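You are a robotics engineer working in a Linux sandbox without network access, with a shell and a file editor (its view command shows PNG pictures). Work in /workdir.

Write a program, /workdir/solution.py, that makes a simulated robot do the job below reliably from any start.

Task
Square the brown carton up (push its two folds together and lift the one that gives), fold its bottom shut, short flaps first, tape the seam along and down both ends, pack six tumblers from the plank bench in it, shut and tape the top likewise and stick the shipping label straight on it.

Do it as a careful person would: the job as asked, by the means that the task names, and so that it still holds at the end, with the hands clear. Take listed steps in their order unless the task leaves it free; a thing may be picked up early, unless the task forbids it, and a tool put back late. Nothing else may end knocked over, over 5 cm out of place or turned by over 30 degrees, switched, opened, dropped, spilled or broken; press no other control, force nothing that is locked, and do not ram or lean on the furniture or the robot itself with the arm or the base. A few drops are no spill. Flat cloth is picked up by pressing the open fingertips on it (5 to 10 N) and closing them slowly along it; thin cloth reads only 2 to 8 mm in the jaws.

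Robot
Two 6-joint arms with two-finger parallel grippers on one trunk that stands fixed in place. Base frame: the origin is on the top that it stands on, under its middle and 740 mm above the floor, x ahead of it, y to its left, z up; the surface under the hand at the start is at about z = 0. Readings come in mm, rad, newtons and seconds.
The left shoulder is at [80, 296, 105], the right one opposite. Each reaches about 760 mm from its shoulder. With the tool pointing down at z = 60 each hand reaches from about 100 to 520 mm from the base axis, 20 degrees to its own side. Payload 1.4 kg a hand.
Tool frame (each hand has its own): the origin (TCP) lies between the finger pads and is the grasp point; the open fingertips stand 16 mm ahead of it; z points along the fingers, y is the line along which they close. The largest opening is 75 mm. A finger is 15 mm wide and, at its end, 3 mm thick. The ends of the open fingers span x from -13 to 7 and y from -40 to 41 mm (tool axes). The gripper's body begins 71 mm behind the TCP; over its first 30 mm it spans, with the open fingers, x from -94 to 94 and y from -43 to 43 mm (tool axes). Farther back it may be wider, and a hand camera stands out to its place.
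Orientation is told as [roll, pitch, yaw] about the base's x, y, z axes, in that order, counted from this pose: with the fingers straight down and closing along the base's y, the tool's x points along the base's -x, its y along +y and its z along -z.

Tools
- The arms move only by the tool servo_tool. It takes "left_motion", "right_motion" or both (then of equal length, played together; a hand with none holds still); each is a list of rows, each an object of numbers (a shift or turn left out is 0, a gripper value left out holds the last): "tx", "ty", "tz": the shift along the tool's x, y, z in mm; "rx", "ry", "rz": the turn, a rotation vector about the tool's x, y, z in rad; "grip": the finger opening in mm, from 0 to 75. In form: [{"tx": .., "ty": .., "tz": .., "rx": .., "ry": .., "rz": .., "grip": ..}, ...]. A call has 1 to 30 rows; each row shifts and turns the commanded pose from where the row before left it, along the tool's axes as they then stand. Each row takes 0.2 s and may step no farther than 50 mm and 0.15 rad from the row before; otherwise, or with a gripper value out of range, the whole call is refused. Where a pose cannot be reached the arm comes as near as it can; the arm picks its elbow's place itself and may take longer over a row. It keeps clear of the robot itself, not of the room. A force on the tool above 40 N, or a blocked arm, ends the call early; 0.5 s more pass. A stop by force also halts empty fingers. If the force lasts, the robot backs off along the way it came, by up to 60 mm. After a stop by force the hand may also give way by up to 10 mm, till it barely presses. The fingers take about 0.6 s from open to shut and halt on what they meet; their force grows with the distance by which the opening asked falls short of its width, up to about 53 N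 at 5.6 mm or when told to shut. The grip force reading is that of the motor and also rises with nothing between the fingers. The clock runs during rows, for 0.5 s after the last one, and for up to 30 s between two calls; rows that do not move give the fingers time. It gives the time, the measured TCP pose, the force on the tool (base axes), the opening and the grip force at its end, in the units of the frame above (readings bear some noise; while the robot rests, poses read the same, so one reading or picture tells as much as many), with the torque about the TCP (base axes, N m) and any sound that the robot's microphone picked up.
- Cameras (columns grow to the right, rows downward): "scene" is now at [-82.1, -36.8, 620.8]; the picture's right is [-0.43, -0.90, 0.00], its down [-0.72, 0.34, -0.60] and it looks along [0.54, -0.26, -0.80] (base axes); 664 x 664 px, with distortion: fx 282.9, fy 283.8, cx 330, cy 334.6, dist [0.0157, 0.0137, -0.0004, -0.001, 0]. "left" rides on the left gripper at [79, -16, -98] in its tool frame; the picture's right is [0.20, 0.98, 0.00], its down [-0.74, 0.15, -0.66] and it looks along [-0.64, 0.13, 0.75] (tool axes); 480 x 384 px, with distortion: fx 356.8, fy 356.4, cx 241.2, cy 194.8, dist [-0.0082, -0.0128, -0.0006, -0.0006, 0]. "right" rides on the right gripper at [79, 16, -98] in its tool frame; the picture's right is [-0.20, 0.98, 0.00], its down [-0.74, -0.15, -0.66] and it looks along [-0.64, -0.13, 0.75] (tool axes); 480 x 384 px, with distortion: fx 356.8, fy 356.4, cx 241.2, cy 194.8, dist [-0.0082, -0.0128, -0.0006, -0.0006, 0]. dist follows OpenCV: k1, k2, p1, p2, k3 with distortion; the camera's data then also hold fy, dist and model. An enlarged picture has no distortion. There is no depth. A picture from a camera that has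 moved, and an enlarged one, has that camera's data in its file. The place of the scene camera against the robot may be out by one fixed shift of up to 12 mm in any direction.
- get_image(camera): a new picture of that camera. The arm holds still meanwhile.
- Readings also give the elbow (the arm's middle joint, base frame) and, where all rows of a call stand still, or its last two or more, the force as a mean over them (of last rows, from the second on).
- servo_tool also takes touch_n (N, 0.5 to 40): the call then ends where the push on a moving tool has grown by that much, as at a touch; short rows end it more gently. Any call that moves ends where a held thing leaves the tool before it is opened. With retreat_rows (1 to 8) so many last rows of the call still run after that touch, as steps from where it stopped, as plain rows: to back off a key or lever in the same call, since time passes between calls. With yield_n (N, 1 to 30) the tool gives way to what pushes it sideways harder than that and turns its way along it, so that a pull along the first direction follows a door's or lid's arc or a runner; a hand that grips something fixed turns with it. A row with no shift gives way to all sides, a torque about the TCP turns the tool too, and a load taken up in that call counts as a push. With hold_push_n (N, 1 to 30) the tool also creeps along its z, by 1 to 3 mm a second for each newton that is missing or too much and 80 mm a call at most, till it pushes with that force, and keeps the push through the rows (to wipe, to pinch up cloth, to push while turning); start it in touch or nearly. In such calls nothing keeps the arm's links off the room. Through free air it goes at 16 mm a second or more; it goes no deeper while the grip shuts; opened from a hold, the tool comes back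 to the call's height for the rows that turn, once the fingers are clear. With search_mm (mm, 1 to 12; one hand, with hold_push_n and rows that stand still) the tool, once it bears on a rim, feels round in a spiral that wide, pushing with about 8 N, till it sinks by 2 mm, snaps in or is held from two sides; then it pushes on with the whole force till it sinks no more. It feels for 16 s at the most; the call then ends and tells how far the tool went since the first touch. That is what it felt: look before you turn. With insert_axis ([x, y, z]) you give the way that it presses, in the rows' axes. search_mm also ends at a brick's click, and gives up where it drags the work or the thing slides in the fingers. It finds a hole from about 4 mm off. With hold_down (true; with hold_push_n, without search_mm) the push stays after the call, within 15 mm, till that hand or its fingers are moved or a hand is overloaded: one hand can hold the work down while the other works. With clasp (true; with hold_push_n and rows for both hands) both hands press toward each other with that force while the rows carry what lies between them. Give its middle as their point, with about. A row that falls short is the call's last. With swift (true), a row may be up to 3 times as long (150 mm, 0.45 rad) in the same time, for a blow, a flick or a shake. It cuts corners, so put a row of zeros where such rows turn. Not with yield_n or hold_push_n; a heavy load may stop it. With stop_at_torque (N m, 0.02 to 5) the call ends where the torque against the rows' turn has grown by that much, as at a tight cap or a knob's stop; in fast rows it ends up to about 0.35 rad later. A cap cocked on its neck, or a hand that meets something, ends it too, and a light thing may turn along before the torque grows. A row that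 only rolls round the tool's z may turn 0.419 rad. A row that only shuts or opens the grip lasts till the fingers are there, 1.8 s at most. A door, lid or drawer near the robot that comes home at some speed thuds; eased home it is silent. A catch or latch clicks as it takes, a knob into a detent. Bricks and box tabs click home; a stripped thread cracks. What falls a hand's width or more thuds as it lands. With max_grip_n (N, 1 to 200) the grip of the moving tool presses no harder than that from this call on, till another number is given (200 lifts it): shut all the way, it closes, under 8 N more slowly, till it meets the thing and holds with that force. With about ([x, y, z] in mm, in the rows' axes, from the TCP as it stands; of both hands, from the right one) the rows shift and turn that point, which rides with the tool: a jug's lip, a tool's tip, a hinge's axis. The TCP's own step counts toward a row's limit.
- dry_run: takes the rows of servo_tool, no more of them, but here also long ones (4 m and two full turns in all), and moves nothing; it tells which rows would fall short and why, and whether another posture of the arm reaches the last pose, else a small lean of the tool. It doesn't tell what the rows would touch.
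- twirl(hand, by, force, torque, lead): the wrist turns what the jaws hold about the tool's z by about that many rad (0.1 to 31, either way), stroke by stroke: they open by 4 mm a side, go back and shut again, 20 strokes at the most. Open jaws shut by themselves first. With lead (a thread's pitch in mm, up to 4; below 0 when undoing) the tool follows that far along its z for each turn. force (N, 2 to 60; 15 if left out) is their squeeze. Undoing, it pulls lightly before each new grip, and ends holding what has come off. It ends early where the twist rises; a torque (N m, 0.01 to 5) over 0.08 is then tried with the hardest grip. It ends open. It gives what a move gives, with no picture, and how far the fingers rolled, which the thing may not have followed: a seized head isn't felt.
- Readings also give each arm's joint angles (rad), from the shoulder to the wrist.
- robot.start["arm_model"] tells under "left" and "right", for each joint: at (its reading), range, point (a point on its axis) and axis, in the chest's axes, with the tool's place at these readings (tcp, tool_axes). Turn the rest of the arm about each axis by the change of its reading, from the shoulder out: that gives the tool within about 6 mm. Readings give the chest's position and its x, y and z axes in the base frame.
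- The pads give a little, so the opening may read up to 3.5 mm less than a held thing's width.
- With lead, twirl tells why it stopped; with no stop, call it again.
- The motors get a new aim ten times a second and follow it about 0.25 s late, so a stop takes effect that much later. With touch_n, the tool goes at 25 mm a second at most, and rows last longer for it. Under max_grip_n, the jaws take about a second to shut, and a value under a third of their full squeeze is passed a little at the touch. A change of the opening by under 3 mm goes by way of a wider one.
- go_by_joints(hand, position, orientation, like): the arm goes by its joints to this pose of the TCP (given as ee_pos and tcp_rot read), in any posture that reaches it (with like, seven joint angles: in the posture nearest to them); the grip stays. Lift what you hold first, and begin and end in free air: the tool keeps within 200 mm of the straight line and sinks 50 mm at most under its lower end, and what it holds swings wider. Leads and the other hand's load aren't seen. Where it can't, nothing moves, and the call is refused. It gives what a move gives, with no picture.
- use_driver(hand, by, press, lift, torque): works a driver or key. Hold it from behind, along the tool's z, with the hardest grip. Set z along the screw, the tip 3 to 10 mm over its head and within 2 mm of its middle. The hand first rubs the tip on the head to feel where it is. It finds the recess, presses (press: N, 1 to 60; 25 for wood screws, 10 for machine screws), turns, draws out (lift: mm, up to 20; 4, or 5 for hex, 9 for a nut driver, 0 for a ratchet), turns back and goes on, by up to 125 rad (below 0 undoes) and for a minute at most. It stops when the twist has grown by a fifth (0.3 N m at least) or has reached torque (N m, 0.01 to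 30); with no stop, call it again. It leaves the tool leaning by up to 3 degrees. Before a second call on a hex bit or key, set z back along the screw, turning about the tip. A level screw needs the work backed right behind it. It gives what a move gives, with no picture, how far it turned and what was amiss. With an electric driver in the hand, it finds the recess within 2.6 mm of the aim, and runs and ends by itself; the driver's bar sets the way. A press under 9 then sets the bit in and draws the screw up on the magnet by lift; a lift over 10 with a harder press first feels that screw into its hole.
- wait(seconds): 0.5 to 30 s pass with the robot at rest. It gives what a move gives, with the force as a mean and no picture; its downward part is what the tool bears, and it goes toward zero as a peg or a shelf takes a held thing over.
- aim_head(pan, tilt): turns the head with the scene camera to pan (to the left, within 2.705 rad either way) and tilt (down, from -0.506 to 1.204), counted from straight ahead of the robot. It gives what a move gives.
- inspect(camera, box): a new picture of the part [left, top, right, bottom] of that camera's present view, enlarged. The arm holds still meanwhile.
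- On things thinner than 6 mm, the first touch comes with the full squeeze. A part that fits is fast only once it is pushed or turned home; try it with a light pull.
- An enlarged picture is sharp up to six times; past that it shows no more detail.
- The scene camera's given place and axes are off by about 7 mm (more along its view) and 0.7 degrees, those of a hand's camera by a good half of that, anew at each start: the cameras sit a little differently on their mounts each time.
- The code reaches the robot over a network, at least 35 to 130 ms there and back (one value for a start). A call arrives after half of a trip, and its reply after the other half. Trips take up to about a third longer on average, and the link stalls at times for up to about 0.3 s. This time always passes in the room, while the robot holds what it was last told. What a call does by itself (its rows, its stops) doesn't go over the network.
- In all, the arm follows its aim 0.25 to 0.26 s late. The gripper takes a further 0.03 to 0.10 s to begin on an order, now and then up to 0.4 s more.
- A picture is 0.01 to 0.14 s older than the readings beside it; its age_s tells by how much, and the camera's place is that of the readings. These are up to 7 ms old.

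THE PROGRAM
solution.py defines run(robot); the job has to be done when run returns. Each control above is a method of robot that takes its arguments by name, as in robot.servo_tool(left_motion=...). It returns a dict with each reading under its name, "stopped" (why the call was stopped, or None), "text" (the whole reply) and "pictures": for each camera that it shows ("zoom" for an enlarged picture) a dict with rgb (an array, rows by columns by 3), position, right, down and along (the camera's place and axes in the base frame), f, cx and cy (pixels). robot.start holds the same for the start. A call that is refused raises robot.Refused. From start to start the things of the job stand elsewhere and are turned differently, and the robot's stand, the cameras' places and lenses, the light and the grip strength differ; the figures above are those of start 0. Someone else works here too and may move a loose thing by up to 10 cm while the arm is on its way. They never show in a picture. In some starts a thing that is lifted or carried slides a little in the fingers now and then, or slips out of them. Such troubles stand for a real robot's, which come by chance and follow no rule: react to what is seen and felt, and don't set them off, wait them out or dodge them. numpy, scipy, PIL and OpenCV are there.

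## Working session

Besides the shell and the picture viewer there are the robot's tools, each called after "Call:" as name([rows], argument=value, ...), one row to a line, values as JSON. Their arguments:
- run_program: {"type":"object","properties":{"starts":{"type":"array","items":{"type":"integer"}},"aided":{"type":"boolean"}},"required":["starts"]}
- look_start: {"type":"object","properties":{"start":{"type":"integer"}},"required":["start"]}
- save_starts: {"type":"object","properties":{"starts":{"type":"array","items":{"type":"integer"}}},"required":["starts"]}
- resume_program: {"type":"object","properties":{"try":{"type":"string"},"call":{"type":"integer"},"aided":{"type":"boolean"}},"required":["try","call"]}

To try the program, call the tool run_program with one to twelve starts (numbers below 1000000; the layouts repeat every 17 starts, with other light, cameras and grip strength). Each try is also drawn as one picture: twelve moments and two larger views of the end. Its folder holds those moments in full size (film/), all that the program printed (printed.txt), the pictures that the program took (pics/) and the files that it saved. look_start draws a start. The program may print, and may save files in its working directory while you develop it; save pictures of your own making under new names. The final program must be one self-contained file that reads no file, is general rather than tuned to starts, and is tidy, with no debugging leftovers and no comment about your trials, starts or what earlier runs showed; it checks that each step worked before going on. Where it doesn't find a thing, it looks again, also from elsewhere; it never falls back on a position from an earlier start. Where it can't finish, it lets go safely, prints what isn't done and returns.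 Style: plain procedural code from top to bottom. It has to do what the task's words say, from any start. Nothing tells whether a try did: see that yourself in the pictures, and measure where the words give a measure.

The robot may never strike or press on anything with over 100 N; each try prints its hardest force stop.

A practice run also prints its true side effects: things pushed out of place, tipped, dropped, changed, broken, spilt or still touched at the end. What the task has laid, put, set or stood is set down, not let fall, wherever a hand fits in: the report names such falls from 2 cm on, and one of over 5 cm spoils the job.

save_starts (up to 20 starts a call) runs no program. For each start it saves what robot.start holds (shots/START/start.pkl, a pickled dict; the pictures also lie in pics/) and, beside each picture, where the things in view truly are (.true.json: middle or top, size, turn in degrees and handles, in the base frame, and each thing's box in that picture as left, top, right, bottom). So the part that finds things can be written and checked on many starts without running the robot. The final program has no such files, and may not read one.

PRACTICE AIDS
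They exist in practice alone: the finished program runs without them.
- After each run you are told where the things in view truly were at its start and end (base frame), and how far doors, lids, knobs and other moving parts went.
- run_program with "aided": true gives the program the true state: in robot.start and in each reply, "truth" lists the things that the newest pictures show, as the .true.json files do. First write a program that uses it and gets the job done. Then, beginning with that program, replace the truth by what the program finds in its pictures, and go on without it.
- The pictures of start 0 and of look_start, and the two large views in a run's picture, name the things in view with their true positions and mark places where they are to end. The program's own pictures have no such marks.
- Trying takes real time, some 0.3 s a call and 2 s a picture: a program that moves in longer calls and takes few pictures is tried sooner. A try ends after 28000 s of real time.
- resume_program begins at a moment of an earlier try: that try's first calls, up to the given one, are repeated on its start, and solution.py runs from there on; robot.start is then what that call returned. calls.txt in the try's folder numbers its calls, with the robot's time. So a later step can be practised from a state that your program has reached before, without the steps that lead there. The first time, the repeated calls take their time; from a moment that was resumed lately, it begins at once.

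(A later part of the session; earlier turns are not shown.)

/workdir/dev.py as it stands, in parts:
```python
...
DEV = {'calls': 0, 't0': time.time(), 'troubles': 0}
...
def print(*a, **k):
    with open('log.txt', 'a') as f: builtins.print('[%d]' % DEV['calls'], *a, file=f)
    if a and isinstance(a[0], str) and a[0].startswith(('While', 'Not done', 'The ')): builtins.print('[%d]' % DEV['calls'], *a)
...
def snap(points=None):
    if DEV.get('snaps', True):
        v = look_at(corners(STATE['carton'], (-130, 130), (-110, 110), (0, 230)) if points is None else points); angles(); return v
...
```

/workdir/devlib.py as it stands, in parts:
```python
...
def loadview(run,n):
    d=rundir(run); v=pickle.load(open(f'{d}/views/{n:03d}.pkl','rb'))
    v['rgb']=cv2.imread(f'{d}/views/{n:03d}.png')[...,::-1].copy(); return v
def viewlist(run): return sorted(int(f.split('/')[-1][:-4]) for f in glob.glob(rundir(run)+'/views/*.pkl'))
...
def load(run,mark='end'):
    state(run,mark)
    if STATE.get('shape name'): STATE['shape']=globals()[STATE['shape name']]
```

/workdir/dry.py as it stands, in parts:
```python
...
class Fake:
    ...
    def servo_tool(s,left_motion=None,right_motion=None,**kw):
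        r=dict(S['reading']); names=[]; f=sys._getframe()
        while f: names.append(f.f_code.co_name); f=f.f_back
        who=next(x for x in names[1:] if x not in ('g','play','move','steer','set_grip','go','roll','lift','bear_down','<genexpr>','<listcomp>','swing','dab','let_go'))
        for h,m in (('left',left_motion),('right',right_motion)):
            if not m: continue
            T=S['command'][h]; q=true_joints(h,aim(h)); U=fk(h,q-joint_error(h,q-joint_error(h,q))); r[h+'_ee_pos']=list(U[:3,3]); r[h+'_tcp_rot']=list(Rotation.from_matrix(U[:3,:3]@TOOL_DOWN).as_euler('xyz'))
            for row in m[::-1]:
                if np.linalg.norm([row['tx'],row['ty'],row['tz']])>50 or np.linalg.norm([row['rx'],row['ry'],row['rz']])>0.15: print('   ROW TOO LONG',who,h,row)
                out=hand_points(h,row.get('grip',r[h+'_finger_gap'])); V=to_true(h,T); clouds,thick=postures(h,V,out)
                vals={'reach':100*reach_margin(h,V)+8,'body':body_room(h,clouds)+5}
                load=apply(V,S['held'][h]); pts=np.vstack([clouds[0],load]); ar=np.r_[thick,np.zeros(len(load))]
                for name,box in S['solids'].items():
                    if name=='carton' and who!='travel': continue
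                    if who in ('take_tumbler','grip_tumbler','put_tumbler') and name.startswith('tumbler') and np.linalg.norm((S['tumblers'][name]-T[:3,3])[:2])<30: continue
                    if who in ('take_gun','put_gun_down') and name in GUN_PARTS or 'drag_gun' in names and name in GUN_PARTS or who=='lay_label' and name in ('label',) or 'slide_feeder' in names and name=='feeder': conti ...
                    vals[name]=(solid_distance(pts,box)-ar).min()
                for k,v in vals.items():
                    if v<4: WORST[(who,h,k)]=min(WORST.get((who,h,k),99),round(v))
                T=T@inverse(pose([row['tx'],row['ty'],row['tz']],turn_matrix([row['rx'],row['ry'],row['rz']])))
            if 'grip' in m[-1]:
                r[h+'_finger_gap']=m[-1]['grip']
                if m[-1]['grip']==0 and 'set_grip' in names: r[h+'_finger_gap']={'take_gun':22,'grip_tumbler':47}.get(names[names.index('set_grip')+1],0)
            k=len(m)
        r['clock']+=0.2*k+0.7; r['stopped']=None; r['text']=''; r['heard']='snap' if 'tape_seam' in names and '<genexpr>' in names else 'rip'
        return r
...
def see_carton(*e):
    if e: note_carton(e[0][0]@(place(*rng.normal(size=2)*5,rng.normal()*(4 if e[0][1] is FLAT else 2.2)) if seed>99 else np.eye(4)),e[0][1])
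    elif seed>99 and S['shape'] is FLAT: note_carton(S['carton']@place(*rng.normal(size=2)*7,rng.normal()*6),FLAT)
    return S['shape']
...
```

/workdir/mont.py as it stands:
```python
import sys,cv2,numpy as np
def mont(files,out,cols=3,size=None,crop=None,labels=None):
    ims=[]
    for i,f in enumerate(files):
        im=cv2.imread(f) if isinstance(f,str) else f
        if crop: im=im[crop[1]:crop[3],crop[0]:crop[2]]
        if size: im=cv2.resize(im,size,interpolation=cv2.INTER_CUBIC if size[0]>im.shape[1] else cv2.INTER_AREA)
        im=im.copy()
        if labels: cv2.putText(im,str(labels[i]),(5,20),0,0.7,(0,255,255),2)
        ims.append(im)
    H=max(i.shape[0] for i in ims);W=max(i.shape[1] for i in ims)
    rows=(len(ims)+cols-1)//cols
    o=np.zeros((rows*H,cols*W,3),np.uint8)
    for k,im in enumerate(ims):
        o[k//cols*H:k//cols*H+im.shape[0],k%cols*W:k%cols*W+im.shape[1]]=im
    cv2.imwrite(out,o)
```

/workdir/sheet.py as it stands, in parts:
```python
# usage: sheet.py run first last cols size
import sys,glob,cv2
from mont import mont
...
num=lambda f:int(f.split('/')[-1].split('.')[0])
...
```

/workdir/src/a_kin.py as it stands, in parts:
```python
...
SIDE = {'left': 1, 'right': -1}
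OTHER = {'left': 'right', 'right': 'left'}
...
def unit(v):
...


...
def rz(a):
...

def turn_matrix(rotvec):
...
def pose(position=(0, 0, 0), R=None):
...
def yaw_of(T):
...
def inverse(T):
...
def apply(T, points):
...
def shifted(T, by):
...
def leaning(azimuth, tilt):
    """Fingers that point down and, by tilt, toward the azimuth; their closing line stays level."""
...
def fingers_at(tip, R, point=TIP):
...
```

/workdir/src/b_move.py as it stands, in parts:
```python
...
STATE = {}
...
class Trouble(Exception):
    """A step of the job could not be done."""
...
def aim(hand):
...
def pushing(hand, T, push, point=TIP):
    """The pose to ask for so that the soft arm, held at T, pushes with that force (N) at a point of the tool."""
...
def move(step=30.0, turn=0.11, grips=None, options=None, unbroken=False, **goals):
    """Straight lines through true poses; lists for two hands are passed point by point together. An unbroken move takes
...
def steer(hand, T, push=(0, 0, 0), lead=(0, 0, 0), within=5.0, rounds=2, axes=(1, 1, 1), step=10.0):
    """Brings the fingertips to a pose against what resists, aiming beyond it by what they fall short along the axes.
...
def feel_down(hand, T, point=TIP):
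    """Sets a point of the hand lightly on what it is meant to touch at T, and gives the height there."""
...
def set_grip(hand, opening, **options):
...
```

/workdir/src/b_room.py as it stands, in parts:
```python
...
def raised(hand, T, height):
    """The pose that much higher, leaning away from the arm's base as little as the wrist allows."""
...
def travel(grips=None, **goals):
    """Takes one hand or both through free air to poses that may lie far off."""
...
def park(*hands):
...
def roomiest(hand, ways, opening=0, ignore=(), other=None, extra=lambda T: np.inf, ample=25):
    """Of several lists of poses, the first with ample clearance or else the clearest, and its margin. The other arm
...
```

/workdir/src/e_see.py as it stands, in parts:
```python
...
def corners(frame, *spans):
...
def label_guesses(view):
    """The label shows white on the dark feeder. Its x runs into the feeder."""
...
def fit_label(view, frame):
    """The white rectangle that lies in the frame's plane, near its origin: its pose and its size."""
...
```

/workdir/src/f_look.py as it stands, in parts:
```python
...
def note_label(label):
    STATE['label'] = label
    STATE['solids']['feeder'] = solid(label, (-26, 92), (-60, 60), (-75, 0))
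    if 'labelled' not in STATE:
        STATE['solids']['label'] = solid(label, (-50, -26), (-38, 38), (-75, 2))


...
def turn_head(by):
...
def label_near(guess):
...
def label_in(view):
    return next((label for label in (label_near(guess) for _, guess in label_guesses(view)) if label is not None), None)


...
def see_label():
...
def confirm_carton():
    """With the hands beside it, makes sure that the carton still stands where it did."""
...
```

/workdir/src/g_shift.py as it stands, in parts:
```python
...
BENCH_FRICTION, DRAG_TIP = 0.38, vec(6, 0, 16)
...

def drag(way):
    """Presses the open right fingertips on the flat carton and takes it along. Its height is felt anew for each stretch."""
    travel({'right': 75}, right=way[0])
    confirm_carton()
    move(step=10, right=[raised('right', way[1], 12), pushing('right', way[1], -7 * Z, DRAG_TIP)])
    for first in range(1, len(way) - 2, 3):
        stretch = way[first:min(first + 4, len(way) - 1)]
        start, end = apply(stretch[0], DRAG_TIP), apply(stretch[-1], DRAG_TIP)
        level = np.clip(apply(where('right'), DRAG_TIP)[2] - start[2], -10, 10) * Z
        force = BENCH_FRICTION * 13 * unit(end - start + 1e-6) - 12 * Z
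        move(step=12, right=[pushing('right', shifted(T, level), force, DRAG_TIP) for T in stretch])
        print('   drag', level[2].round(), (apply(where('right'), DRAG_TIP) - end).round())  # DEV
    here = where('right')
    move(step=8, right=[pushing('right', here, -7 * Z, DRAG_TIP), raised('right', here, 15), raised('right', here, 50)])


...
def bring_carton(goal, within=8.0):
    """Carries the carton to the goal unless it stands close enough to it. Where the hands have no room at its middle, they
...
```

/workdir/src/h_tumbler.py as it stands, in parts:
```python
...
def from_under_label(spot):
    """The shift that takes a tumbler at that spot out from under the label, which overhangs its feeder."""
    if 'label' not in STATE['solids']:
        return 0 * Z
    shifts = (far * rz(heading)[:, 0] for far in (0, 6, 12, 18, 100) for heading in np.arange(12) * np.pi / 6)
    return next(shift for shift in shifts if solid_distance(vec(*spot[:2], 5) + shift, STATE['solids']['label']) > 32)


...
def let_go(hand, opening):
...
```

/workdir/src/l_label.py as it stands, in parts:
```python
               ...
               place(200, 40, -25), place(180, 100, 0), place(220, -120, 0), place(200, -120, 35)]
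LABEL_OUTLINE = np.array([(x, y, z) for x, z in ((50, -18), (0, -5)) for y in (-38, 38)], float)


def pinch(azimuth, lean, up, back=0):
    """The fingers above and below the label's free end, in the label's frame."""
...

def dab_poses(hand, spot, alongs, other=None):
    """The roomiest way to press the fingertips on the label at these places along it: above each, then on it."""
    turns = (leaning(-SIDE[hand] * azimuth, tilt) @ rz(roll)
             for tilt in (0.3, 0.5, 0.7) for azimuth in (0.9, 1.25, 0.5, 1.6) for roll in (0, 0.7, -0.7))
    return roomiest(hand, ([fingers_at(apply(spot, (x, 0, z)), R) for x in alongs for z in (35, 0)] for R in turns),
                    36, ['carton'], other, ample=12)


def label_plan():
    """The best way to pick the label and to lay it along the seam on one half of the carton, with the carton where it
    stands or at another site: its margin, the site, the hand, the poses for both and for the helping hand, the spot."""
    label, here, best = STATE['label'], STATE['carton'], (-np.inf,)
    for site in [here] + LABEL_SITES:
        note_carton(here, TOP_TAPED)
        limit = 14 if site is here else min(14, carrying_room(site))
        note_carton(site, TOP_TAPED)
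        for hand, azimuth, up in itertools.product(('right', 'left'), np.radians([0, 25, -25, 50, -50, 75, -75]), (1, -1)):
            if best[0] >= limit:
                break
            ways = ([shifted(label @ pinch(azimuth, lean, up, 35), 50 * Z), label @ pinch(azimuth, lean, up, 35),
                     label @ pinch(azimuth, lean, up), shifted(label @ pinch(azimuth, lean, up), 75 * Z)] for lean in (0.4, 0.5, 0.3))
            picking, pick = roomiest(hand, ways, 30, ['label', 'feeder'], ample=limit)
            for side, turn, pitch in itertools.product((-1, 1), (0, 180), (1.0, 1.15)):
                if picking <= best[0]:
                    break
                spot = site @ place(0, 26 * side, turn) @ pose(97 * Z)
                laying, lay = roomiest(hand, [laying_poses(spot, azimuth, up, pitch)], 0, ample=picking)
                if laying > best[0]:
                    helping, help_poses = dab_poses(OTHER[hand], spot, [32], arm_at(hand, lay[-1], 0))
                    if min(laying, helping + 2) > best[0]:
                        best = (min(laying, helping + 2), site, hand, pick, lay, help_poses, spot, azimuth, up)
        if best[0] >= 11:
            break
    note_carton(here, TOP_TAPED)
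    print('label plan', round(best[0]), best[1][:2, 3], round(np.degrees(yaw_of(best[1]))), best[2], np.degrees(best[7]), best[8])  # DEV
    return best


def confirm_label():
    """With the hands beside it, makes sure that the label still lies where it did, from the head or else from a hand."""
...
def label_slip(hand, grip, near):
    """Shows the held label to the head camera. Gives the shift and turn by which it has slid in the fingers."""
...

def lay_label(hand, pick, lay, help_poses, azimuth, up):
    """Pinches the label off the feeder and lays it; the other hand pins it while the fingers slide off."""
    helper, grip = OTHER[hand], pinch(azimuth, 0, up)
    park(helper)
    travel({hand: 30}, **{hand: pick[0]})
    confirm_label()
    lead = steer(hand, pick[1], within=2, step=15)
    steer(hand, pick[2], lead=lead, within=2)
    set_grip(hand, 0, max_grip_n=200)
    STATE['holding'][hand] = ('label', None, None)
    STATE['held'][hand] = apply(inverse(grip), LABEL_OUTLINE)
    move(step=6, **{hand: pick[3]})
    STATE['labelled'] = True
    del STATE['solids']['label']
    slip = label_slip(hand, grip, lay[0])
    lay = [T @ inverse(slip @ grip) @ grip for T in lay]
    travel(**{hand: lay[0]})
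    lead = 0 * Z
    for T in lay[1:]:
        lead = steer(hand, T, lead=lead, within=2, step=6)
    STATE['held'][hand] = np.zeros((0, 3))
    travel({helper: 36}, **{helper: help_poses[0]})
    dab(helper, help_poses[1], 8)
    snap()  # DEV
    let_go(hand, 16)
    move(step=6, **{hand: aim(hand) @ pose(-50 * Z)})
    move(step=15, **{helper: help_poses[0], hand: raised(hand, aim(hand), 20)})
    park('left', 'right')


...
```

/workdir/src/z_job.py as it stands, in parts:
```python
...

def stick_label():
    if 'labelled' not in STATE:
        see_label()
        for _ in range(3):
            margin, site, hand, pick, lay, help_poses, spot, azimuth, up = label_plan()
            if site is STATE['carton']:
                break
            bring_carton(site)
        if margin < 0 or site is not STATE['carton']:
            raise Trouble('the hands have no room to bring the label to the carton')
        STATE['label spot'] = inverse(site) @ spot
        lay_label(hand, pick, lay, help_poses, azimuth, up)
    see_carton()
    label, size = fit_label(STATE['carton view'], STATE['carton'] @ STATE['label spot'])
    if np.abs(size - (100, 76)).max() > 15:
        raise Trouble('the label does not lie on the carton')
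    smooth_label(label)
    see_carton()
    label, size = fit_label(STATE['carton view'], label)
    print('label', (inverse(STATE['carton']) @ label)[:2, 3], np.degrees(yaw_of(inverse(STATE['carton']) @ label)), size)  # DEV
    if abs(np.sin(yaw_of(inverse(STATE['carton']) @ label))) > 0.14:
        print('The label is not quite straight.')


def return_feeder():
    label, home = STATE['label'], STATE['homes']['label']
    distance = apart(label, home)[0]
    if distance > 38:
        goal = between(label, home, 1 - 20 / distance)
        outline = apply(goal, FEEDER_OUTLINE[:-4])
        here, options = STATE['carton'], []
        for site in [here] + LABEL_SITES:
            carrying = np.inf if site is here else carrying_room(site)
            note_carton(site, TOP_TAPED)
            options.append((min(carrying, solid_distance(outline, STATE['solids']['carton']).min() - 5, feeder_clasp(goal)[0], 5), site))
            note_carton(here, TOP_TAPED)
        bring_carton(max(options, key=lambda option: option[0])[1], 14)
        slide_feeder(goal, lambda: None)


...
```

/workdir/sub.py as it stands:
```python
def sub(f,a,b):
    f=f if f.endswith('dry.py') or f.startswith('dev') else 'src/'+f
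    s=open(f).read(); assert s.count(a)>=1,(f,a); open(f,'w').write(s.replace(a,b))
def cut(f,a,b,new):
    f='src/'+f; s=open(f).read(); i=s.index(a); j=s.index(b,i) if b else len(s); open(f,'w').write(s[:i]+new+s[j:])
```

```bash
cd /workdir; cat > t.py <<'EOF'
from sub import sub, cut
cut('g_shift.py', 'def drag(way):', "    for first in range(1, len(way) - 2, 3):", '''def rocked(T, angle, point):
    """The pose turned about a point of the tool, so that the finger on the side of its y rises."""
    return fingers_at(apply(T, point), turn_matrix(angle * unit(np.cross(T[:3, 1], Z))) @ T[:3, :3], point)


def drag(way):
    """Presses the open right fingertips on the flat carton and takes it along. It turns only under both, so each feels
    for it first; its height is felt anew for each stretch."""
    travel({'right': 75}, right=way[0])
    confirm_carton()
    levels = [feel_down('right', rocked(way[1], -0.1 * s, DRAG_TIP + 37.5 * s * Y), DRAG_TIP + 37.5 * s * Y) for s in (1, -1)]
    print('   tips', np.round(levels, 1))  # DEV
    way = [rocked(T, np.clip((levels[0] - levels[1]) / 75, -0.1, 0.1), DRAG_TIP) for T in way]
    move(step=10, right=[shifted(way[1], 10 * Z), pushing('right', way[1], -7 * Z, DRAG_TIP)])
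''')
cut('l_label.py', 'def dab_poses', 'def label_plan', '''def dab_poses(hand, label, spots, other=None):
    """The roomiest way to press the fingertips on these spots of the label: above each, then on it."""
    turns = (leaning(-SIDE[hand] * azimuth, tilt) @ rz(roll)
             for tilt in (0.3, 0.5, 0.7) for azimuth in (0.9, 1.25, 0.5, 1.6) for roll in (0, 0.7, -0.7))
    return roomiest(hand, ([fingers_at(apply(label, (*spot, z)), R) for spot in spots for z in (35, 0)] for R in turns),
                    DAB_OPENING, ['carton'], other, ample=12)


''')
sub('l_label.py', "dab_poses(OTHER[hand], spot, [32], ", "dab_poses(OTHER[hand], spot, [(27, 0)], ")
sub('l_label.py', "for y in (-38, 38)], float)\n", "for y in (-38, 38)], float)\nDAB_OPENING = 18\n")
EOF
python3 t.py; sed -n 1,161p src/a_kin.py; sed -n 215,385p src/e_see.py
```

```text
import itertools

import numpy as np
import cv2
from scipy.ndimage import gaussian_filter1d, map_coordinates
from scipy.optimize import least_squares
from scipy.spatial import ConvexHull
from scipy.spatial.distance import cdist
from scipy.spatial.transform import Rotation

# ---------------------------------------------------------------- geometry

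SIDE = {'left': 1, 'right': -1}
OTHER = {'left': 'right', 'right': 'left'}
TOOL_DOWN = np.diag([-1.0, 1.0, -1.0])
Q_LOW = np.array([-2.583, -1.536, 0.035, -1.536, 0.035, -2.059])
Q_HIGH = np.array([3.019, 2.059, 3.054, 1.536, 3.107, 2.059])
UPPER_ARM, FOREARM, FOREARM_BEND, WRIST, HAND, CRANK = 264.0, 252.2, 0.2402, 74.0, 166.3, 44.0
X, Y, Z = np.eye(3)
TIP = np.array([3.0, 0.0, 16.0])


def vec(*values):
    return np.array(values, float)


def unit(v):
    return np.asarray(v, float) / np.linalg.norm(v)


def wrap(angle):
    return (angle + np.pi) % (2 * np.pi) - np.pi


def rx(a):
    c, s = np.cos(a), np.sin(a)
    return np.array([[1, 0, 0], [0, c, -s], [0, s, c]])


def ry(a):
    c, s = np.cos(a), np.sin(a)
    return np.array([[c, 0, s], [0, 1, 0], [-s, 0, c]])


def rz(a):
    c, s = np.cos(a), np.sin(a)
    return np.array([[c, -s, 0], [s, c, 0], [0, 0, 1]])


def turn_matrix(rotvec):
    return cv2.Rodrigues(np.asarray(rotvec, float))[0]


def turn_vector(R):
    return Rotation.from_matrix(R).as_rotvec()


def pose(position=(0, 0, 0), R=None):
    T = np.eye(4)
    T[:3, 3] = position
    if R is not None:
        T[:3, :3] = R
    return T


def place(x, y, degrees):
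    return pose((x, y, 0), rz(np.radians(degrees)))


def yaw_of(T):
    return np.arctan2(T[1, 0], T[0, 0])


def inverse(T):
    return pose(-T[:3, :3].T @ T[:3, 3], T[:3, :3].T)


def apply(T, points):
    return np.asarray(points, float) @ T[:3, :3].T + T[:3, 3]


def shifted(T, by):
    return pose(T[:3, 3] + by, T[:3, :3])


def tool_axes(along, closing):
    """Tool orientation from the fingers' direction and their closing line."""
    z = unit(along)
    y = unit(closing - np.dot(closing, z) * z)
    return np.column_stack([np.cross(y, z), y, z])


def leaning(azimuth, tilt):
    """Fingers that point down and, by tilt, toward the azimuth; their closing line stays level."""
    return rz(azimuth) @ ry(-tilt) @ TOOL_DOWN


def fingers_at(tip, R, point=TIP):
    return pose(np.asarray(tip, float) - R @ point, R)


def on_wall(spot, inward, twist, lean):
    """Both fingertips on an upright wall, their line twisted from level and the hand leaning over it."""
    closing = turn_matrix(twist) @ np.cross(Z, inward)
    return fingers_at(spot, tool_axes(np.cos(lean) * inward + np.sin(lean) * np.cross(closing, inward), closing))


def base_distance(hand, spot):
    return np.hypot(spot[0] - 60, spot[1] - 300 * SIDE[hand])


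def bearing(spot, hand='right'):
    """The direction from an arm's base to a spot."""
    return np.arctan2(spot[1] - 300 * SIDE[hand], spot[0] - 60)


def arm_chain(hand, q):
    """Tool pose and the shoulder, elbow, two wrist points and the wrist motor's end for joint angles q."""
    s = -SIDE[hand]
    swing = rz(s * q[0])
    shoulder = vec(60, 300 * SIDE[hand], 105.1) + 20 * swing[:, 0]
    elbow = shoulder + UPPER_ARM * swing @ ry(q[1])[:, 2]
    knuckle = elbow + FOREARM * swing @ ry(q[1] + q[2] - FOREARM_BEND)[:, 2]
    B = swing @ ry(q[1] + q[2] + q[3])
    wrist = knuckle + WRIST * B[:, 2]
    R = B @ rx(s * (q[4] - np.pi / 2)) @ rz(s * q[5])
    return pose(wrist + R @ [CRANK, 0, HAND], R), np.array([shoulder, elbow, knuckle, wrist, wrist - 72 * B[:, 0]])


def fk(hand, q):
    return arm_chain(hand, q)[0]


def ik(hand, T):
    """Joint angles for a tool pose, and their least distance from a limit (below 0: out of reach)."""
    s = -SIDE[hand]
    w = T[:3, 3] - T[:3, :3] @ [CRANK, 0, HAND] - [60, 300 * SIDE[hand], 105.1]
    swing = np.arctan2(w[1], w[0])
    M = rz(-swing) @ T[:3, :3]
    side, pitch = -np.arcsin(np.clip(M[1, 2], -1, 1)), np.arctan2(M[0, 2], M[2, 2])
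    N = (ry(pitch) @ rx(side)).T @ M
    u, v = np.hypot(w[0], w[1]) - 20 - WRIST * np.sin(pitch), w[2] - WRIST * np.cos(pitch)
    c = (u * u + v * v - UPPER_ARM ** 2 - FOREARM ** 2) / (2 * UPPER_ARM * FOREARM)
    bend = np.arccos(np.clip(c, -1, 1))
    q2 = np.arctan2(u, v) - np.arctan2(FOREARM * np.sin(bend), UPPER_ARM + FOREARM * np.cos(bend))
    q3 = bend + FOREARM_BEND
    q = vec(s * swing, q2, q3, wrap(pitch - q2 - q3), np.pi / 2 + s * side, s * np.arctan2(N[1, 0], N[0, 0]))
    return q, min((q - Q_LOW).min(), (Q_HIGH - q).min(), 4 * (1 - c))


def gravity_load(hand, q):
    """Rough torque (N m) that the arm's own weight puts on each joint."""
    T, (shoulder, elbow, knuckle, wrist, _) = arm_chain(hand, q)
    places = np.array([(shoulder + elbow) / 2, (elbow + knuckle) / 2, (knuckle + wrist) / 2, wrist,
                       wrist + T[:3, :3] @ [5, 0, 80]])
    weights = 9.81e-3 * vec(1.2, 1.0, 0.45, 0.4, 0.7)
    swing = rz(-SIDE[hand] * q[0])
    load = np.zeros(6)
    for joint, first, point in ((1, 0, shoulder), (2, 1, elbow), (3, 2, knuckle)):
        load[joint] = weights[first:] @ ((places[first:] - point) @ swing[:, 0])
    return load

# ---------------------------------------------------------------- the things on the bench

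WHOLE_BENCH = (-120, 900, -1000, 600)
FLAT_EDGES = pieces_of([((x, s * 48, FLAT_TOP), (x, s * 112, FLAT_TOP)) for s in (1, -1) for x in (-169, -33, -27.5, 167)]
                       + [((x, -44, 9), (x, 44, 9)) for x in (-172, 171)]
                       + [((a, s * y, FLAT_TOP), (b, s * y, FLAT_TOP)) for s in (1, -1)
                          for a, b, y in ((-166, -35, 112.5), (-25, 165, 116))])
ROLLER, ROLL, ROLL_RADIUS, HANDLE_HEIGHT = vec(231, -34, 0), vec(125, 26.5, 0), 54.0, 29.0
LEAFLET_UP = vec(0.5, 0, 0.866)


def flat_carton_guesses(view):
    """The flat carton shows as a smooth brown sheet with two dark slots. Its x runs from the short panel to the long."""
    grid, light, warmth, _, inside = seen_from_above(view, WHOLE_BENCH, 3.0, FLAT_TOP)
    brown = inside & (np.abs(warmth - 1) < 0.3)
    slots = np.minimum(cv2.morphologyEx(light, cv2.MORPH_BLACKHAT, np.ones((5, 5), np.uint8)), 0.35) / 0.35
    rough = np.abs(cv2.GaussianBlur(light, (0, 0), 1.2) - cv2.GaussianBlur(light, (0, 0), 4))
    smooth = np.where(brown, 1 - np.minimum(rough / 0.03, 1), 0)
    return match_shape(grid * [1, 1, 0], [
        (cv2.dilate(slots * inside, np.ones((2, 2))), np.vstack([patch(-31, -29, 50, 110), patch(-31, -29, -110, -50)])),
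        (2 * smooth, np.vstack([patch(-160, -45, -105, 105, 4), patch(-15, 160, -105, 105, 4)]))], 4, 3)


def label_guesses(view):
    """The label shows white on the dark feeder. Its x runs into the feeder."""
    grid, light, warmth, _, inside = seen_from_above(view, WHOLE_BENCH, 4.0, LABEL_HEIGHT)
    level = np.median(light[inside & (np.abs(warmth - 1) < 0.15)])
    white, dark = (inside & (warmth < 0.6) & (s * (light - level) > 0.15) for s in (1, -1))
    around = np.vstack([patch(58, 86, -54, 54), patch(-20, 58, 44, 56), patch(-20, 58, -56, -44)])
    return match_shape(grid, [(white, patch(-46, 46, -34, 34)), (dark, around)], 8, 2)


def red_parts(view):
    """Where the picture is red, or pink from the gloss on what is red."""
    _, warmth, redness = tones(view).transpose(2, 0, 1)
    return redness > 0.26 + 0.2 * np.maximum(warmth - 1, 0)


def gun_guesses(view):
    """The gun shows by its red handle and hub."""
    grid, _, _, redness, inside = seen_from_above(view, WHOLE_BENCH, 4.0, HANDLE_HEIGHT)
    red = inside & (redness > 0.55)
    hub = sample(view, grid + 25 * Z, tones(view))[0][..., 2] > 0.55
    return match_shape(grid, [(red, patch(-60, 50, -12, 12)), (hub & inside, disc(0, 36, ROLL))], 6, 2)


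def label_rim(view, frame):
    """The outline, a point for each half millimetre, of the white patch that lies in the frame's plane near its origin."""
    grid = level_grid(-85, 85, -75, 75, 0.5)
    values, inside = sample(view, apply(frame, grid), tones(view))
    light, grey = values[..., 0], inside & (values[..., 1] < 0.65)
    middle = grey & (np.abs(grid[..., :2]) < 30).all(-1)
    if middle.sum() < 4000:
        return np.zeros((0, 3))
    white = (grey & (light > np.quantile(light[middle], 0.8) - 0.35)).astype(np.uint8)
    white = cv2.morphologyEx(cv2.morphologyEx(white, cv2.MORPH_CLOSE, np.ones((23, 23))), cv2.MORPH_OPEN, np.ones((25, 25)))
    shapes = cv2.findContours(white, cv2.RETR_EXTERNAL, cv2.CHAIN_APPROX_NONE)[0]
    columns, rows = max(shapes, key=cv2.contourArea, default=np.zeros((0, 1, 2), int))[:, 0].T
    return grid[rows, columns]


def label_shows(view, label):
    """Whether a good piece of an end and of a side of the label show where they should, the rest being hidden or not."""
    over = np.abs(label_rim(view, label)[:, :2]) - (50, 38)
    near = over[np.abs(over.max(1)) < 4]
    return np.bincount(near.argmax(1), minlength=2).min() > 50 and np.mean(over.max(1) > 7) < 0.15


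def fit_label(view, frame):
    """The white rectangle that lies in the frame's plane, near its origin: its pose and its size."""
    rim = label_rim(view, frame)
    if not len(rim):
        return frame, np.zeros(2)

    def misfit(x):
        return (np.abs((rim - (*x[:2], 0)) @ rz(x[2] / 50))[:, :2] - x[3:]).max(1)

    x = min((least_squares(misfit, np.r_[rim.mean(0)[:2], turn, 50, 38], loss='cauchy', f_scale=0.7) for turn in (-15, 0, 15)),
            key=lambda result: result.cost).x
    return frame @ pose((*x[:2], 0), rz(x[2] / 50)), 2 * x[3:]


def ring_of(radius, centre, count=24):
    return np.array([centre + radius * rz(a)[:, 0] for a in np.arange(count) * 2 * np.pi / count])


def fit_outline(view, mask, outline, spread):
    """Finds the numbers for which outline(numbers), points in space, runs along the mask's border; spread is their
    usual size. Gives them and the share of the points that fit."""
    mask = mask.astype(np.uint8)
    depth = cv2.distanceTransform(mask, cv2.DIST_L2, 5).astype(float) - cv2.distanceTransform(1 - mask, cv2.DIST_L2, 5)

    def misfit(x):
        points = outline(x * spread)
        uv = project(view, points)
        values = map_coordinates(depth, uv.T[::-1], order=1, mode='nearest')
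        values = values * np.linalg.norm(points - view['T'][:3, 3], axis=1) / view['K'][0, 0]
        return np.r_[np.where(((uv > 0) & (uv < mask.shape[::-1])).all(1), values, 2.5), x]

    x = np.zeros(len(spread))
    for scale in (10, 3, 1):
        x = least_squares(misfit, x, loss='cauchy', f_scale=scale, max_nfev=30).x
    return x * spread, np.mean(np.abs(misfit(x)[:-len(x)]) < 2)


def gun_outline(view, gun):
    """The rim of the red hub and the handle's sides and end, as the camera sees them."""
    sight = apply(inverse(gun), view['T'][:3, 3])
    normal = unit(np.cross(X, sight))
    side = np.sign(normal) * [0, 5, 10] + 6 * normal
    return apply(gun, np.vstack([ring_of(38, ROLL + 25 * np.sign(sight[2]) * Z)]
                                + [u * X + s * side for u in range(-52, 45, 8) for s in (1, -1)]
                                + [(-64, w, 13 * np.sign(sight[0] + 64)) for w in (-5, 0, 5)]))


def fit_gun(view, gun):
    """The pose of the gun where it lies, counted from the middle of its handle, and how well it fits."""
    def moved(x):
        return gun @ pose(ROLL + (*x[:2], 0), rz(x[2])) @ pose(-ROLL)

    x, share = fit_outline(view, red_parts(view), lambda x: gun_outline(view, moved(x)), vec(30, 30, 0.3))
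    return moved(x), share


def find_leaflet(view):
    """The leaflet shows as a leaning white board with three rows of three drawings. Gives a score and the pose of its
    lower edge, x to its back."""
    light = cv2.GaussianBlur(tones(view)[..., 0], (0, 0), 1.0)
    cells = np.array(list(itertools.product((50, 137, 225), (-139, -4, 132))))
    around = np.array([(0, 0), (15, 0), (-15, 0), (0, 15), (0, -15), (0, 58), (0, -58), (-30, 50), (30, -50)])
    points = (cells[:, None] + around).reshape(-1, 2) @ np.array([LEAFLET_UP, Y])
    best = (-1, pose((650, -150, 0), rz(0.25)))
    for span, step, yaws in ((500, 12, np.arange(-1.2, 1.2, 0.1)), (24, 3, np.arange(-0.16, 0.17, 0.02))):
        start = best[1]
        places = start[:3, 3] + level_grid(-span, span, -span, span, step).reshape(-1, 1, 3)
        for yaw in yaw_of(start) + yaws:
            values, inside = (a.reshape(-1, 9, 9) for a in sample(view, places + points @ rz(yaw).T, light))
            scores = (np.clip(values[..., 5:].min(2) - values[..., :5].mean(2), -0.3, 0.4) * inside.all(2)).mean(1)
            best = max(best, (scores.max(), pose(places[scores.argmax(), 0], rz(yaw))), key=lambda option: option[0])
    face = pieces_of(loop([v * LEAFLET_UP + u * Y for v, u in ((2, 210), (2, -210), (306, -210), (306, 210))]), 40)
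    return best[0], fit_edges(view, lambda T: apply(T, face), best[1], 12, 0, False)[0]


def find_wall(view):
    """The foot of the wall behind the bench: the line with wood before it and none beyond. Its x points into the wall."""
    wood = (np.abs(tones(view)[..., 1] - 1) < 0.2).astype(np.float32)
    best = (-1, None)
    for yaw in np.radians(np.arange(-20, 75, 1.5)):
        grid = level_grid(300, 1000, -250, 450, 5)
        values, inside = sample(view, grid @ rz(yaw).T, wood)
        share = (values * inside).sum(1) / (inside.sum(1) + 10)
        step = np.convolve(share, np.r_[np.ones(4), -np.ones(4)] / 4, 'valid')
        best = max(best, (step.max(), pose(rz(yaw) @ X * grid[step.argmax() + 4, 0, 0], rz(yaw))), key=lambda option: option[0])
    return best


def free_wood(view):
    """For each place on the bench, how far it is to the bench's edge or to anything that isn't wood or card."""
    grid, _, warmth, _, inside = seen_from_above(view, WHOLE_BENCH, 5.0, 0)
    wood = cv2.medianBlur((inside & (np.abs(warmth - 1) < 0.3)).astype(np.uint8), 3)
    return grid, 5 * cv2.distanceTransform(wood, cv2.DIST_L2, 5)


def tape_shares(view, points):
    """1 where the picture shows the orange of the tape at these points, else 0."""
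    values, inside = sample(view, points, tones(view))
    return (inside & (values[..., 1] > 1.35)).astype(float)
```

```bash
cd /workdir; grep -h "label slip" runs/10[02]*/log.txt | cut -d']' -f3,4 | cut -c1-50 | tr '\n' ';'; cat > t.py <<'EOF'
from sub import sub, cut
sub('l_label.py', '''    stands or at another site: its margin, the site, the hand, the poses for both and for the helping hand, the spot."""''',
 '''    stands or at another site: its margin, the site, the spot on the carton, the poses for picking, and for laying the
    hand, its grip, its poses and those of the helping hand."""''')
sub('l_label.py', "best = (min(laying, helping + 2), site, hand, pick, lay, help_poses, spot, azimuth, up)",
 "way = (hand, pinch(azimuth, 0, up), lay, help_poses)\n                        best = (min(laying, helping + 2), site, inverse(site) @ spot, pick, way)\n                        DEV['azimuth'] = (np.degrees(azimuth), up, side, turn)  # DEV")
sub('l_label.py', "best[2], np.degrees(best[7]), best[8])  # DEV", "best[4][0], DEV['azimuth'])  # DEV")
cut('l_label.py', 'def lay_label', None, '''def hold_label(hand, grip):
    set_grip(hand, 0, max_grip_n=200)
    STATE['holding'][hand] = ('label', None, None)
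    STATE['held'][hand] = apply(inverse(grip), LABEL_OUTLINE)


def pick_label(pick, hand, grip):
    """Pinches the label off the feeder."""
    if hand in STATE['holding']:
        let_go(hand, 30)
    park(OTHER[hand])
    travel({hand: 30}, **{hand: pick[0]})
    confirm_label()
    lead = steer(hand, pick[1], within=2, step=15)
    steer(hand, pick[2], lead=lead, within=2)
    hold_label(hand, grip)
    move(step=6, **{hand: pick[3]})


def dab(hand, T, push):
    """Presses straight down at T, without a sideways slide."""
    lead = steer(hand, shifted(T, 14 * Z), within=2, axes=(1, 1, 0))
    move(step=6, **{hand: shifted(pushing(hand, T, -push * Z), lead)})


def lay_label(hand, grip, lay, help_poses):
    """Lays the label that is in the fingers, or clings to one; the other hand pins it while they slide off."""
    helper = OTHER[hand]
    hold_label(hand, grip)
    slip = label_slip(hand, grip, lay[0])
    lay = [T @ inverse(slip @ grip) @ grip for T in lay]
    travel(**{hand: lay[0]})
    lead = 0 * Z
    for T in lay[1:]:
        lead = steer(hand, T, lead=lead, within=2, step=6)
    STATE['held'][hand] = np.zeros((0, 3))
    travel({helper: DAB_OPENING}, **{helper: help_poses[0]})
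    dab(helper, help_poses[1], 8)
    snap()  # DEV
    let_go(hand, 16)
    move(step=6, **{hand: aim(hand) @ pose(-50 * Z)})
    snap()  # DEV
    move(step=15, **{helper: help_poses[0], hand: raised(hand, aim(hand), 20)})
    park('left', 'right')


def label_on_carton():
    """The pose of the label if it lies where it was meant to go, else None."""
    see_carton()
    label, size = fit_label(STATE['carton view'], STATE['carton'] @ STATE['label spot'])
    print('label', (inverse(STATE['carton']) @ label)[:2, 3], np.degrees(yaw_of(inverse(STATE['carton']) @ label)), size)  # DEV
    return label if np.abs(size - (100, 76)).max() < 15 else None


def smooth_label(label):
    """Presses the label on from its middle to its corners."""
    spots = [(0, 0), (20, 0), (-20, 0), (-35, 22), (-35, -22), (35, -22), (35, 22)]
    _, poses, hand = max(((*dab_poses(h, label, spots), h) for h in SIDE), key=lambda plan: plan[0])
    print('smooth', _, hand)  # DEV
    travel({hand: DAB_OPENING}, **{hand: poses[0]})
    for above, T in zip(poses[::2], poses[1::2]):
        move(step=20, **{hand: above})
        dab(hand, T, 8)
        move(step=12, **{hand: above})
    park(hand)
''')
cut('z_job.py', 'def stick_label', 'def return_feeder', '''def fetch_label():
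    """Takes the label from the feeder, with the carton set where it can be laid."""
    see_label()
    for _ in range(3):
        margin, site, spot, pick, way = label_plan()
        if site is STATE['carton']:
            break
        bring_carton(site)
    if margin < 0 or site is not STATE['carton']:
        raise Trouble('the hands have no room to bring the label to the carton')
    STATE['label spot'], STATE['label way'] = spot, (site, *way)
    pick_label(pick, *way[:2])


def stick_label():
    label = label_on_carton() if 'label spot' in STATE else None
    if label is None:
        if 'label spot' not in STATE or label_in(turn_head(0)) is not None:
            fetch_label()
        site, hand, grip, *poses = STATE['label way']
        lay_label(hand, grip, *([STATE['carton'] @ inverse(site) @ T for T in way] for way in poses))
        label = label_on_carton()
    if label is not None:
        smooth_label(label)
        label = label_on_carton()
    if label is None:
        raise Trouble('the label does not lie on the carton')
    if abs(np.sin(yaw_of(inverse(STATE['carton']) @ label))) > 0.14:
        print('The label is not quite straight.')


''')
sub('z_job.py', "if 'labelled' not in STATE:\n            see_label()", "if 'label spot' not in STATE:\n            see_label()")
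sub('f_look.py', "    if 'labelled' not in STATE:\n        STATE['solids']['label']", "    STATE['solids']['label']")
sub('h_tumbler.py', "    if 'label' not in STATE['solids']:\n        return 0 * Z\n", "")
sub('dry.py', "who=='lay_label' and name in ('label',)", "who in ('pick_label','hold_label') and name in ('label','feeder')")
EOF
python3 t.py; grep -n "labelled'" src/*.py
```

```text
 -2.4331444063569063 [97.17 75.09] 20; -2.596241140233597 [97.55 75.14] 20; 1.4102560850466606 [98.31 75.34] 20; 0.8468220441260135 [93.66 72.48] 20; -0.5692302937964692 [97.53 75.34] 20; -1.4417798923331682 [96.82 74.83] 20; -0.4961623446077014 [97.16 74.99] 20; 1.3756698403246619 [96.96 74.32] 20; -1.4865559896201763 [97.98 75.71] 20; 1.5146608739896756 [96.97 75.59] 20; -1.268155815362339 [97.25 75.06] 20; -2.7718615861304676 [96.59 75.03] 20; -2.15485331161336 [97.71 75.12] 20; 1.6116776531718724 [97.61 74.76] 20; 0.3293596132377658 [92.91 72.21] 20; -1.0317851495185775 [97.21 75.09] 20; 1.234022020291823 [97.22 74.46] 20; -2.4679684350867075 [97.3  75.13] 20; -1.1337808559499272 [97.72 75.3 ] 20;
```

```bash
cd /workdir; grep -h "While" runs/09*/log.txt runs/10*/log.txt | sed 's/^[^W]*//; s/row [0-9]* //' | cut -c1-130 | sort | uniq -c | sort -rn; cat > t2.py <<'EOF'
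from devlib import *
import builtins
for r in sorted(glob.glob('runs/10[02]_start*')):
    r=r[5:]
    load(r,'survey'); a=[round(float(s),2) for s,_ in label_guesses(STATE['overview'])]
    load(r,'end'); c=[c for c in viewlist(r)][-1]; 
    print(r,a,[round(float(s),2) for s,_ in label_guesses(loadview(r,c))],end='; ')
EOF
python3 t2.py
```

```text
     23 While making room: a tumbler is not where it was
      8 While packing the tumblers: a tumbler is not where it was
      4 While taping the bottom: the tape gun cannot be brought within reach
      4 While squaring the carton up: the flat carton cannot be brought between the arms
      4 While making room: the fingers have missed a tumbler
      4 While making room: a move ended early: stopped in (left hand): the held thing left the tool; the commanded pose is now the measure
      3 While taping the top: the carton cannot be brought to its place
      3 While taping the bottom: a move ended early: stopped in (right hand): the held thing left the tool; the commanded pose is now the 
      3 While sticking the label on: the label does not lie on the carton
      3 While packing the tumblers: a tumbler does not go down to the floor of the carton
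      3 While making room: a move ended early: stopped in (right hand): the held thing left the tool; the commanded pose is now the measur
      2 While turning the carton upright: the right hand cannot reach its goal
      2 While taping the top: the roller is caught
      2 While taping the top: the carton is not to be seen in the shape that it should have
      2 While taping the bottom: a move ended early: stopped in (right hand): the force on the tool passed its limit at 40 N (the readings
      2 While packing the tumblers: a move ended early: stopped in (left hand): the held thing left the tool; the commanded pose is now th
      1 While taping the top: tape gun not found
      1 While taping the top: a move ended early: stopped in (right hand): the held thing left the tool; the commanded pose is now the mea
      1 While taping the bottom: the tape gun is not in the hand as it should be
      1 While squaring the carton up: the carton is not to be seen in the shape that it should have
      1 While packing the tumblers: a move ended early: stopped in (right hand): the held thing left the tool; the commanded pose is now t
      1 While making room: no hand can stand a fallen tumbler up
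      1 While folding the short top flaps: a short top flap has not stayed down
      1 While folding the long top flaps: a move ended early: stopped in (left hand): the arm was blocked (hand on something outside); the
100_start1 [1.95, 1.85] [1.07, 1.02]; 100_start120 [1.94, 1.85] [1.02, 0.98]; 100_start121 [1.95, 1.86] [0.95, 0.93]; 100_start122 [1.97, 1.8] [0.95, 0.88]; 100_start123 [1.96, 1.82] [0.92, 0.68]; 100_start124 [1.96, 1.82] [0.93, 0.65]; 100_start125 [1.97, 1.81] [1.92, 1.35]; 100_start126 [1.95, 1.83] [0.9, 0.68]; 100_start128 [1.93, 1.83] [1.68, 1.62]; 100_start129 [1.94, 1.85] [0.9, 0.89]; 100_start131 [1.94, 1.83] [0.99, 0.85]; 100_start133 [1.95, 1.85] [0.92, 0.68]; 102_start125 [1.96, 1.82] [0.93, 0.91]; 102_start126 [1.94, 1.83] [0.88, 0.64]; 102_start128 [1.93, 1.82] [1.0, 0.96]; 102_start131 [1.94, 1.83] [0.98, 0.89]; 102_start136 [1.96, 1.81] [1.46, 1.37]; 102_start138 [1.94, 1.85] [0.94, 0.89]; 102_start139 [1.96, 1.8] [0.91, 0.9]; 102_start140 [1.94, 1.82] [0.95, 0.67]; 102_start146 [1.91, 1.83] [0.93, 0.92]; 102_start148 [1.96, 1.83] [0.98, 0.76]; 102_start150 [1.96, 1.81] [0.92, 0.66]; 102_start152 [1.96, 1.79] [0.95, 0.65]; 
```

```bash
cd /workdir; cat > t.py <<'EOF'
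from sub import sub, cut
sub('f_look.py', "    return next((label for label in (label_near(guess) for _, guess in label_guesses(view)) if label is not None), None)",
"    labels = (label_near(guess) for score, guess in label_guesses(view) if score > 1.5)\n    return next((label for label in labels if label is not None), None)")
EOF
python3 t.py; python3 sheet.py 102_start148 539,566 2 700 >/dev/null; cat e_gun.py
```

```text
def experiment(robot):
    job(None,'survey')
    home=STATE['gun']
    try: os.mkdir('/tmp/lock_a%d'%round(home[0,3])); half=0
    except OSError: half=1
    V=[(0.92,50,26,8,1,30),(1.05,44,32,8,1,30),(0.92,50,26,11,1,30),(0.92,50,26,8,0,30),(1.15,40,37,8,1,30),(0.92,50,26,8,1,12),(0.7,50,22,8,1,30),(0.55,55,16,8,1,30),(1.05,44,32,11,0.5,15),(0.8,60,20,8,1,30)]
    def go(tilt,opening,inside,force,ff,step,length):
        gun=STATE['gun']; c=apply(gun,ROLL); out=rz(bearing(c))
        spot=c+out@vec(-inside,-5 if length>0 else -18,26); point=vec(1.5,opening/2,16)
        spots=np.linspace(spot,spot-length*out[:,0],5)
        way=[next(T for T in (fingers_at(s,leaning(bearing(s),t)@rz(np.pi/2),point) for t in np.arange(tilt,1.4,0.02)) if reach_margin('right',T)>0.025) for s in spots]
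        way=[shifted(way[0],out@(-22,0,25)),*way,shifted(way[-1],out@(-25,0,30))]
        travel({'right': opening}, right=way[0])
        move(step=10, right=[between(way[1], way[0], 0.3), pushing('right', way[1], -3 * Z, point)])
        raw=apply(where('right'), point)[2] - apply(way[1], point)[2]
        look('right')
        level = np.clip(raw, -10, 10) * Z
        stretch = [shifted(T, level) for T in way[1:-1] + way[-2:-1]]
        pull = ff*BENCH_FRICTION * (force + GUN_WEIGHT) * unit(apply(stretch[-1], point) - apply(stretch[0], point))
        forces = [-force * Z] + [pull - force * Z] * len(stretch) + [-3 * Z]
        move(step=step, unbroken=True, right=[pushing('right', T, f, point) for T, f in zip([stretch[0], *stretch, stretch[-1]], forces)])
        end=(apply(where('right'), point) - apply(stretch[-1], point)).round(); look('right')
        move(step=15, right=[between(way[-2], way[-1], 0.25), way[-1]])
        note_gun(shifted(gun,-length*out[:,0])); see_gun()
        say((tilt,opening,inside,force,ff,step),'dist',round(base_distance('right',c)),'tilt',np.arccos(-way[1][2,2]).round(2),'want',round(length),'got',round((c-apply(STATE['gun'],ROLL))@out[:,0]),'raw',raw.round(),end,round(np.degrees(yaw_of(STATE['gun']))))
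    for v in V[half::2]:
        try:
            go(*v,80)
            back=base_distance('right',apply(home,ROLL))-50-base_distance('right',apply(STATE['gun'],ROLL))
            if back>25: go(0.92,50,26,8,1,30,-back)
        except Trouble as e: say(v,e); withdraw(); see_gun()
```

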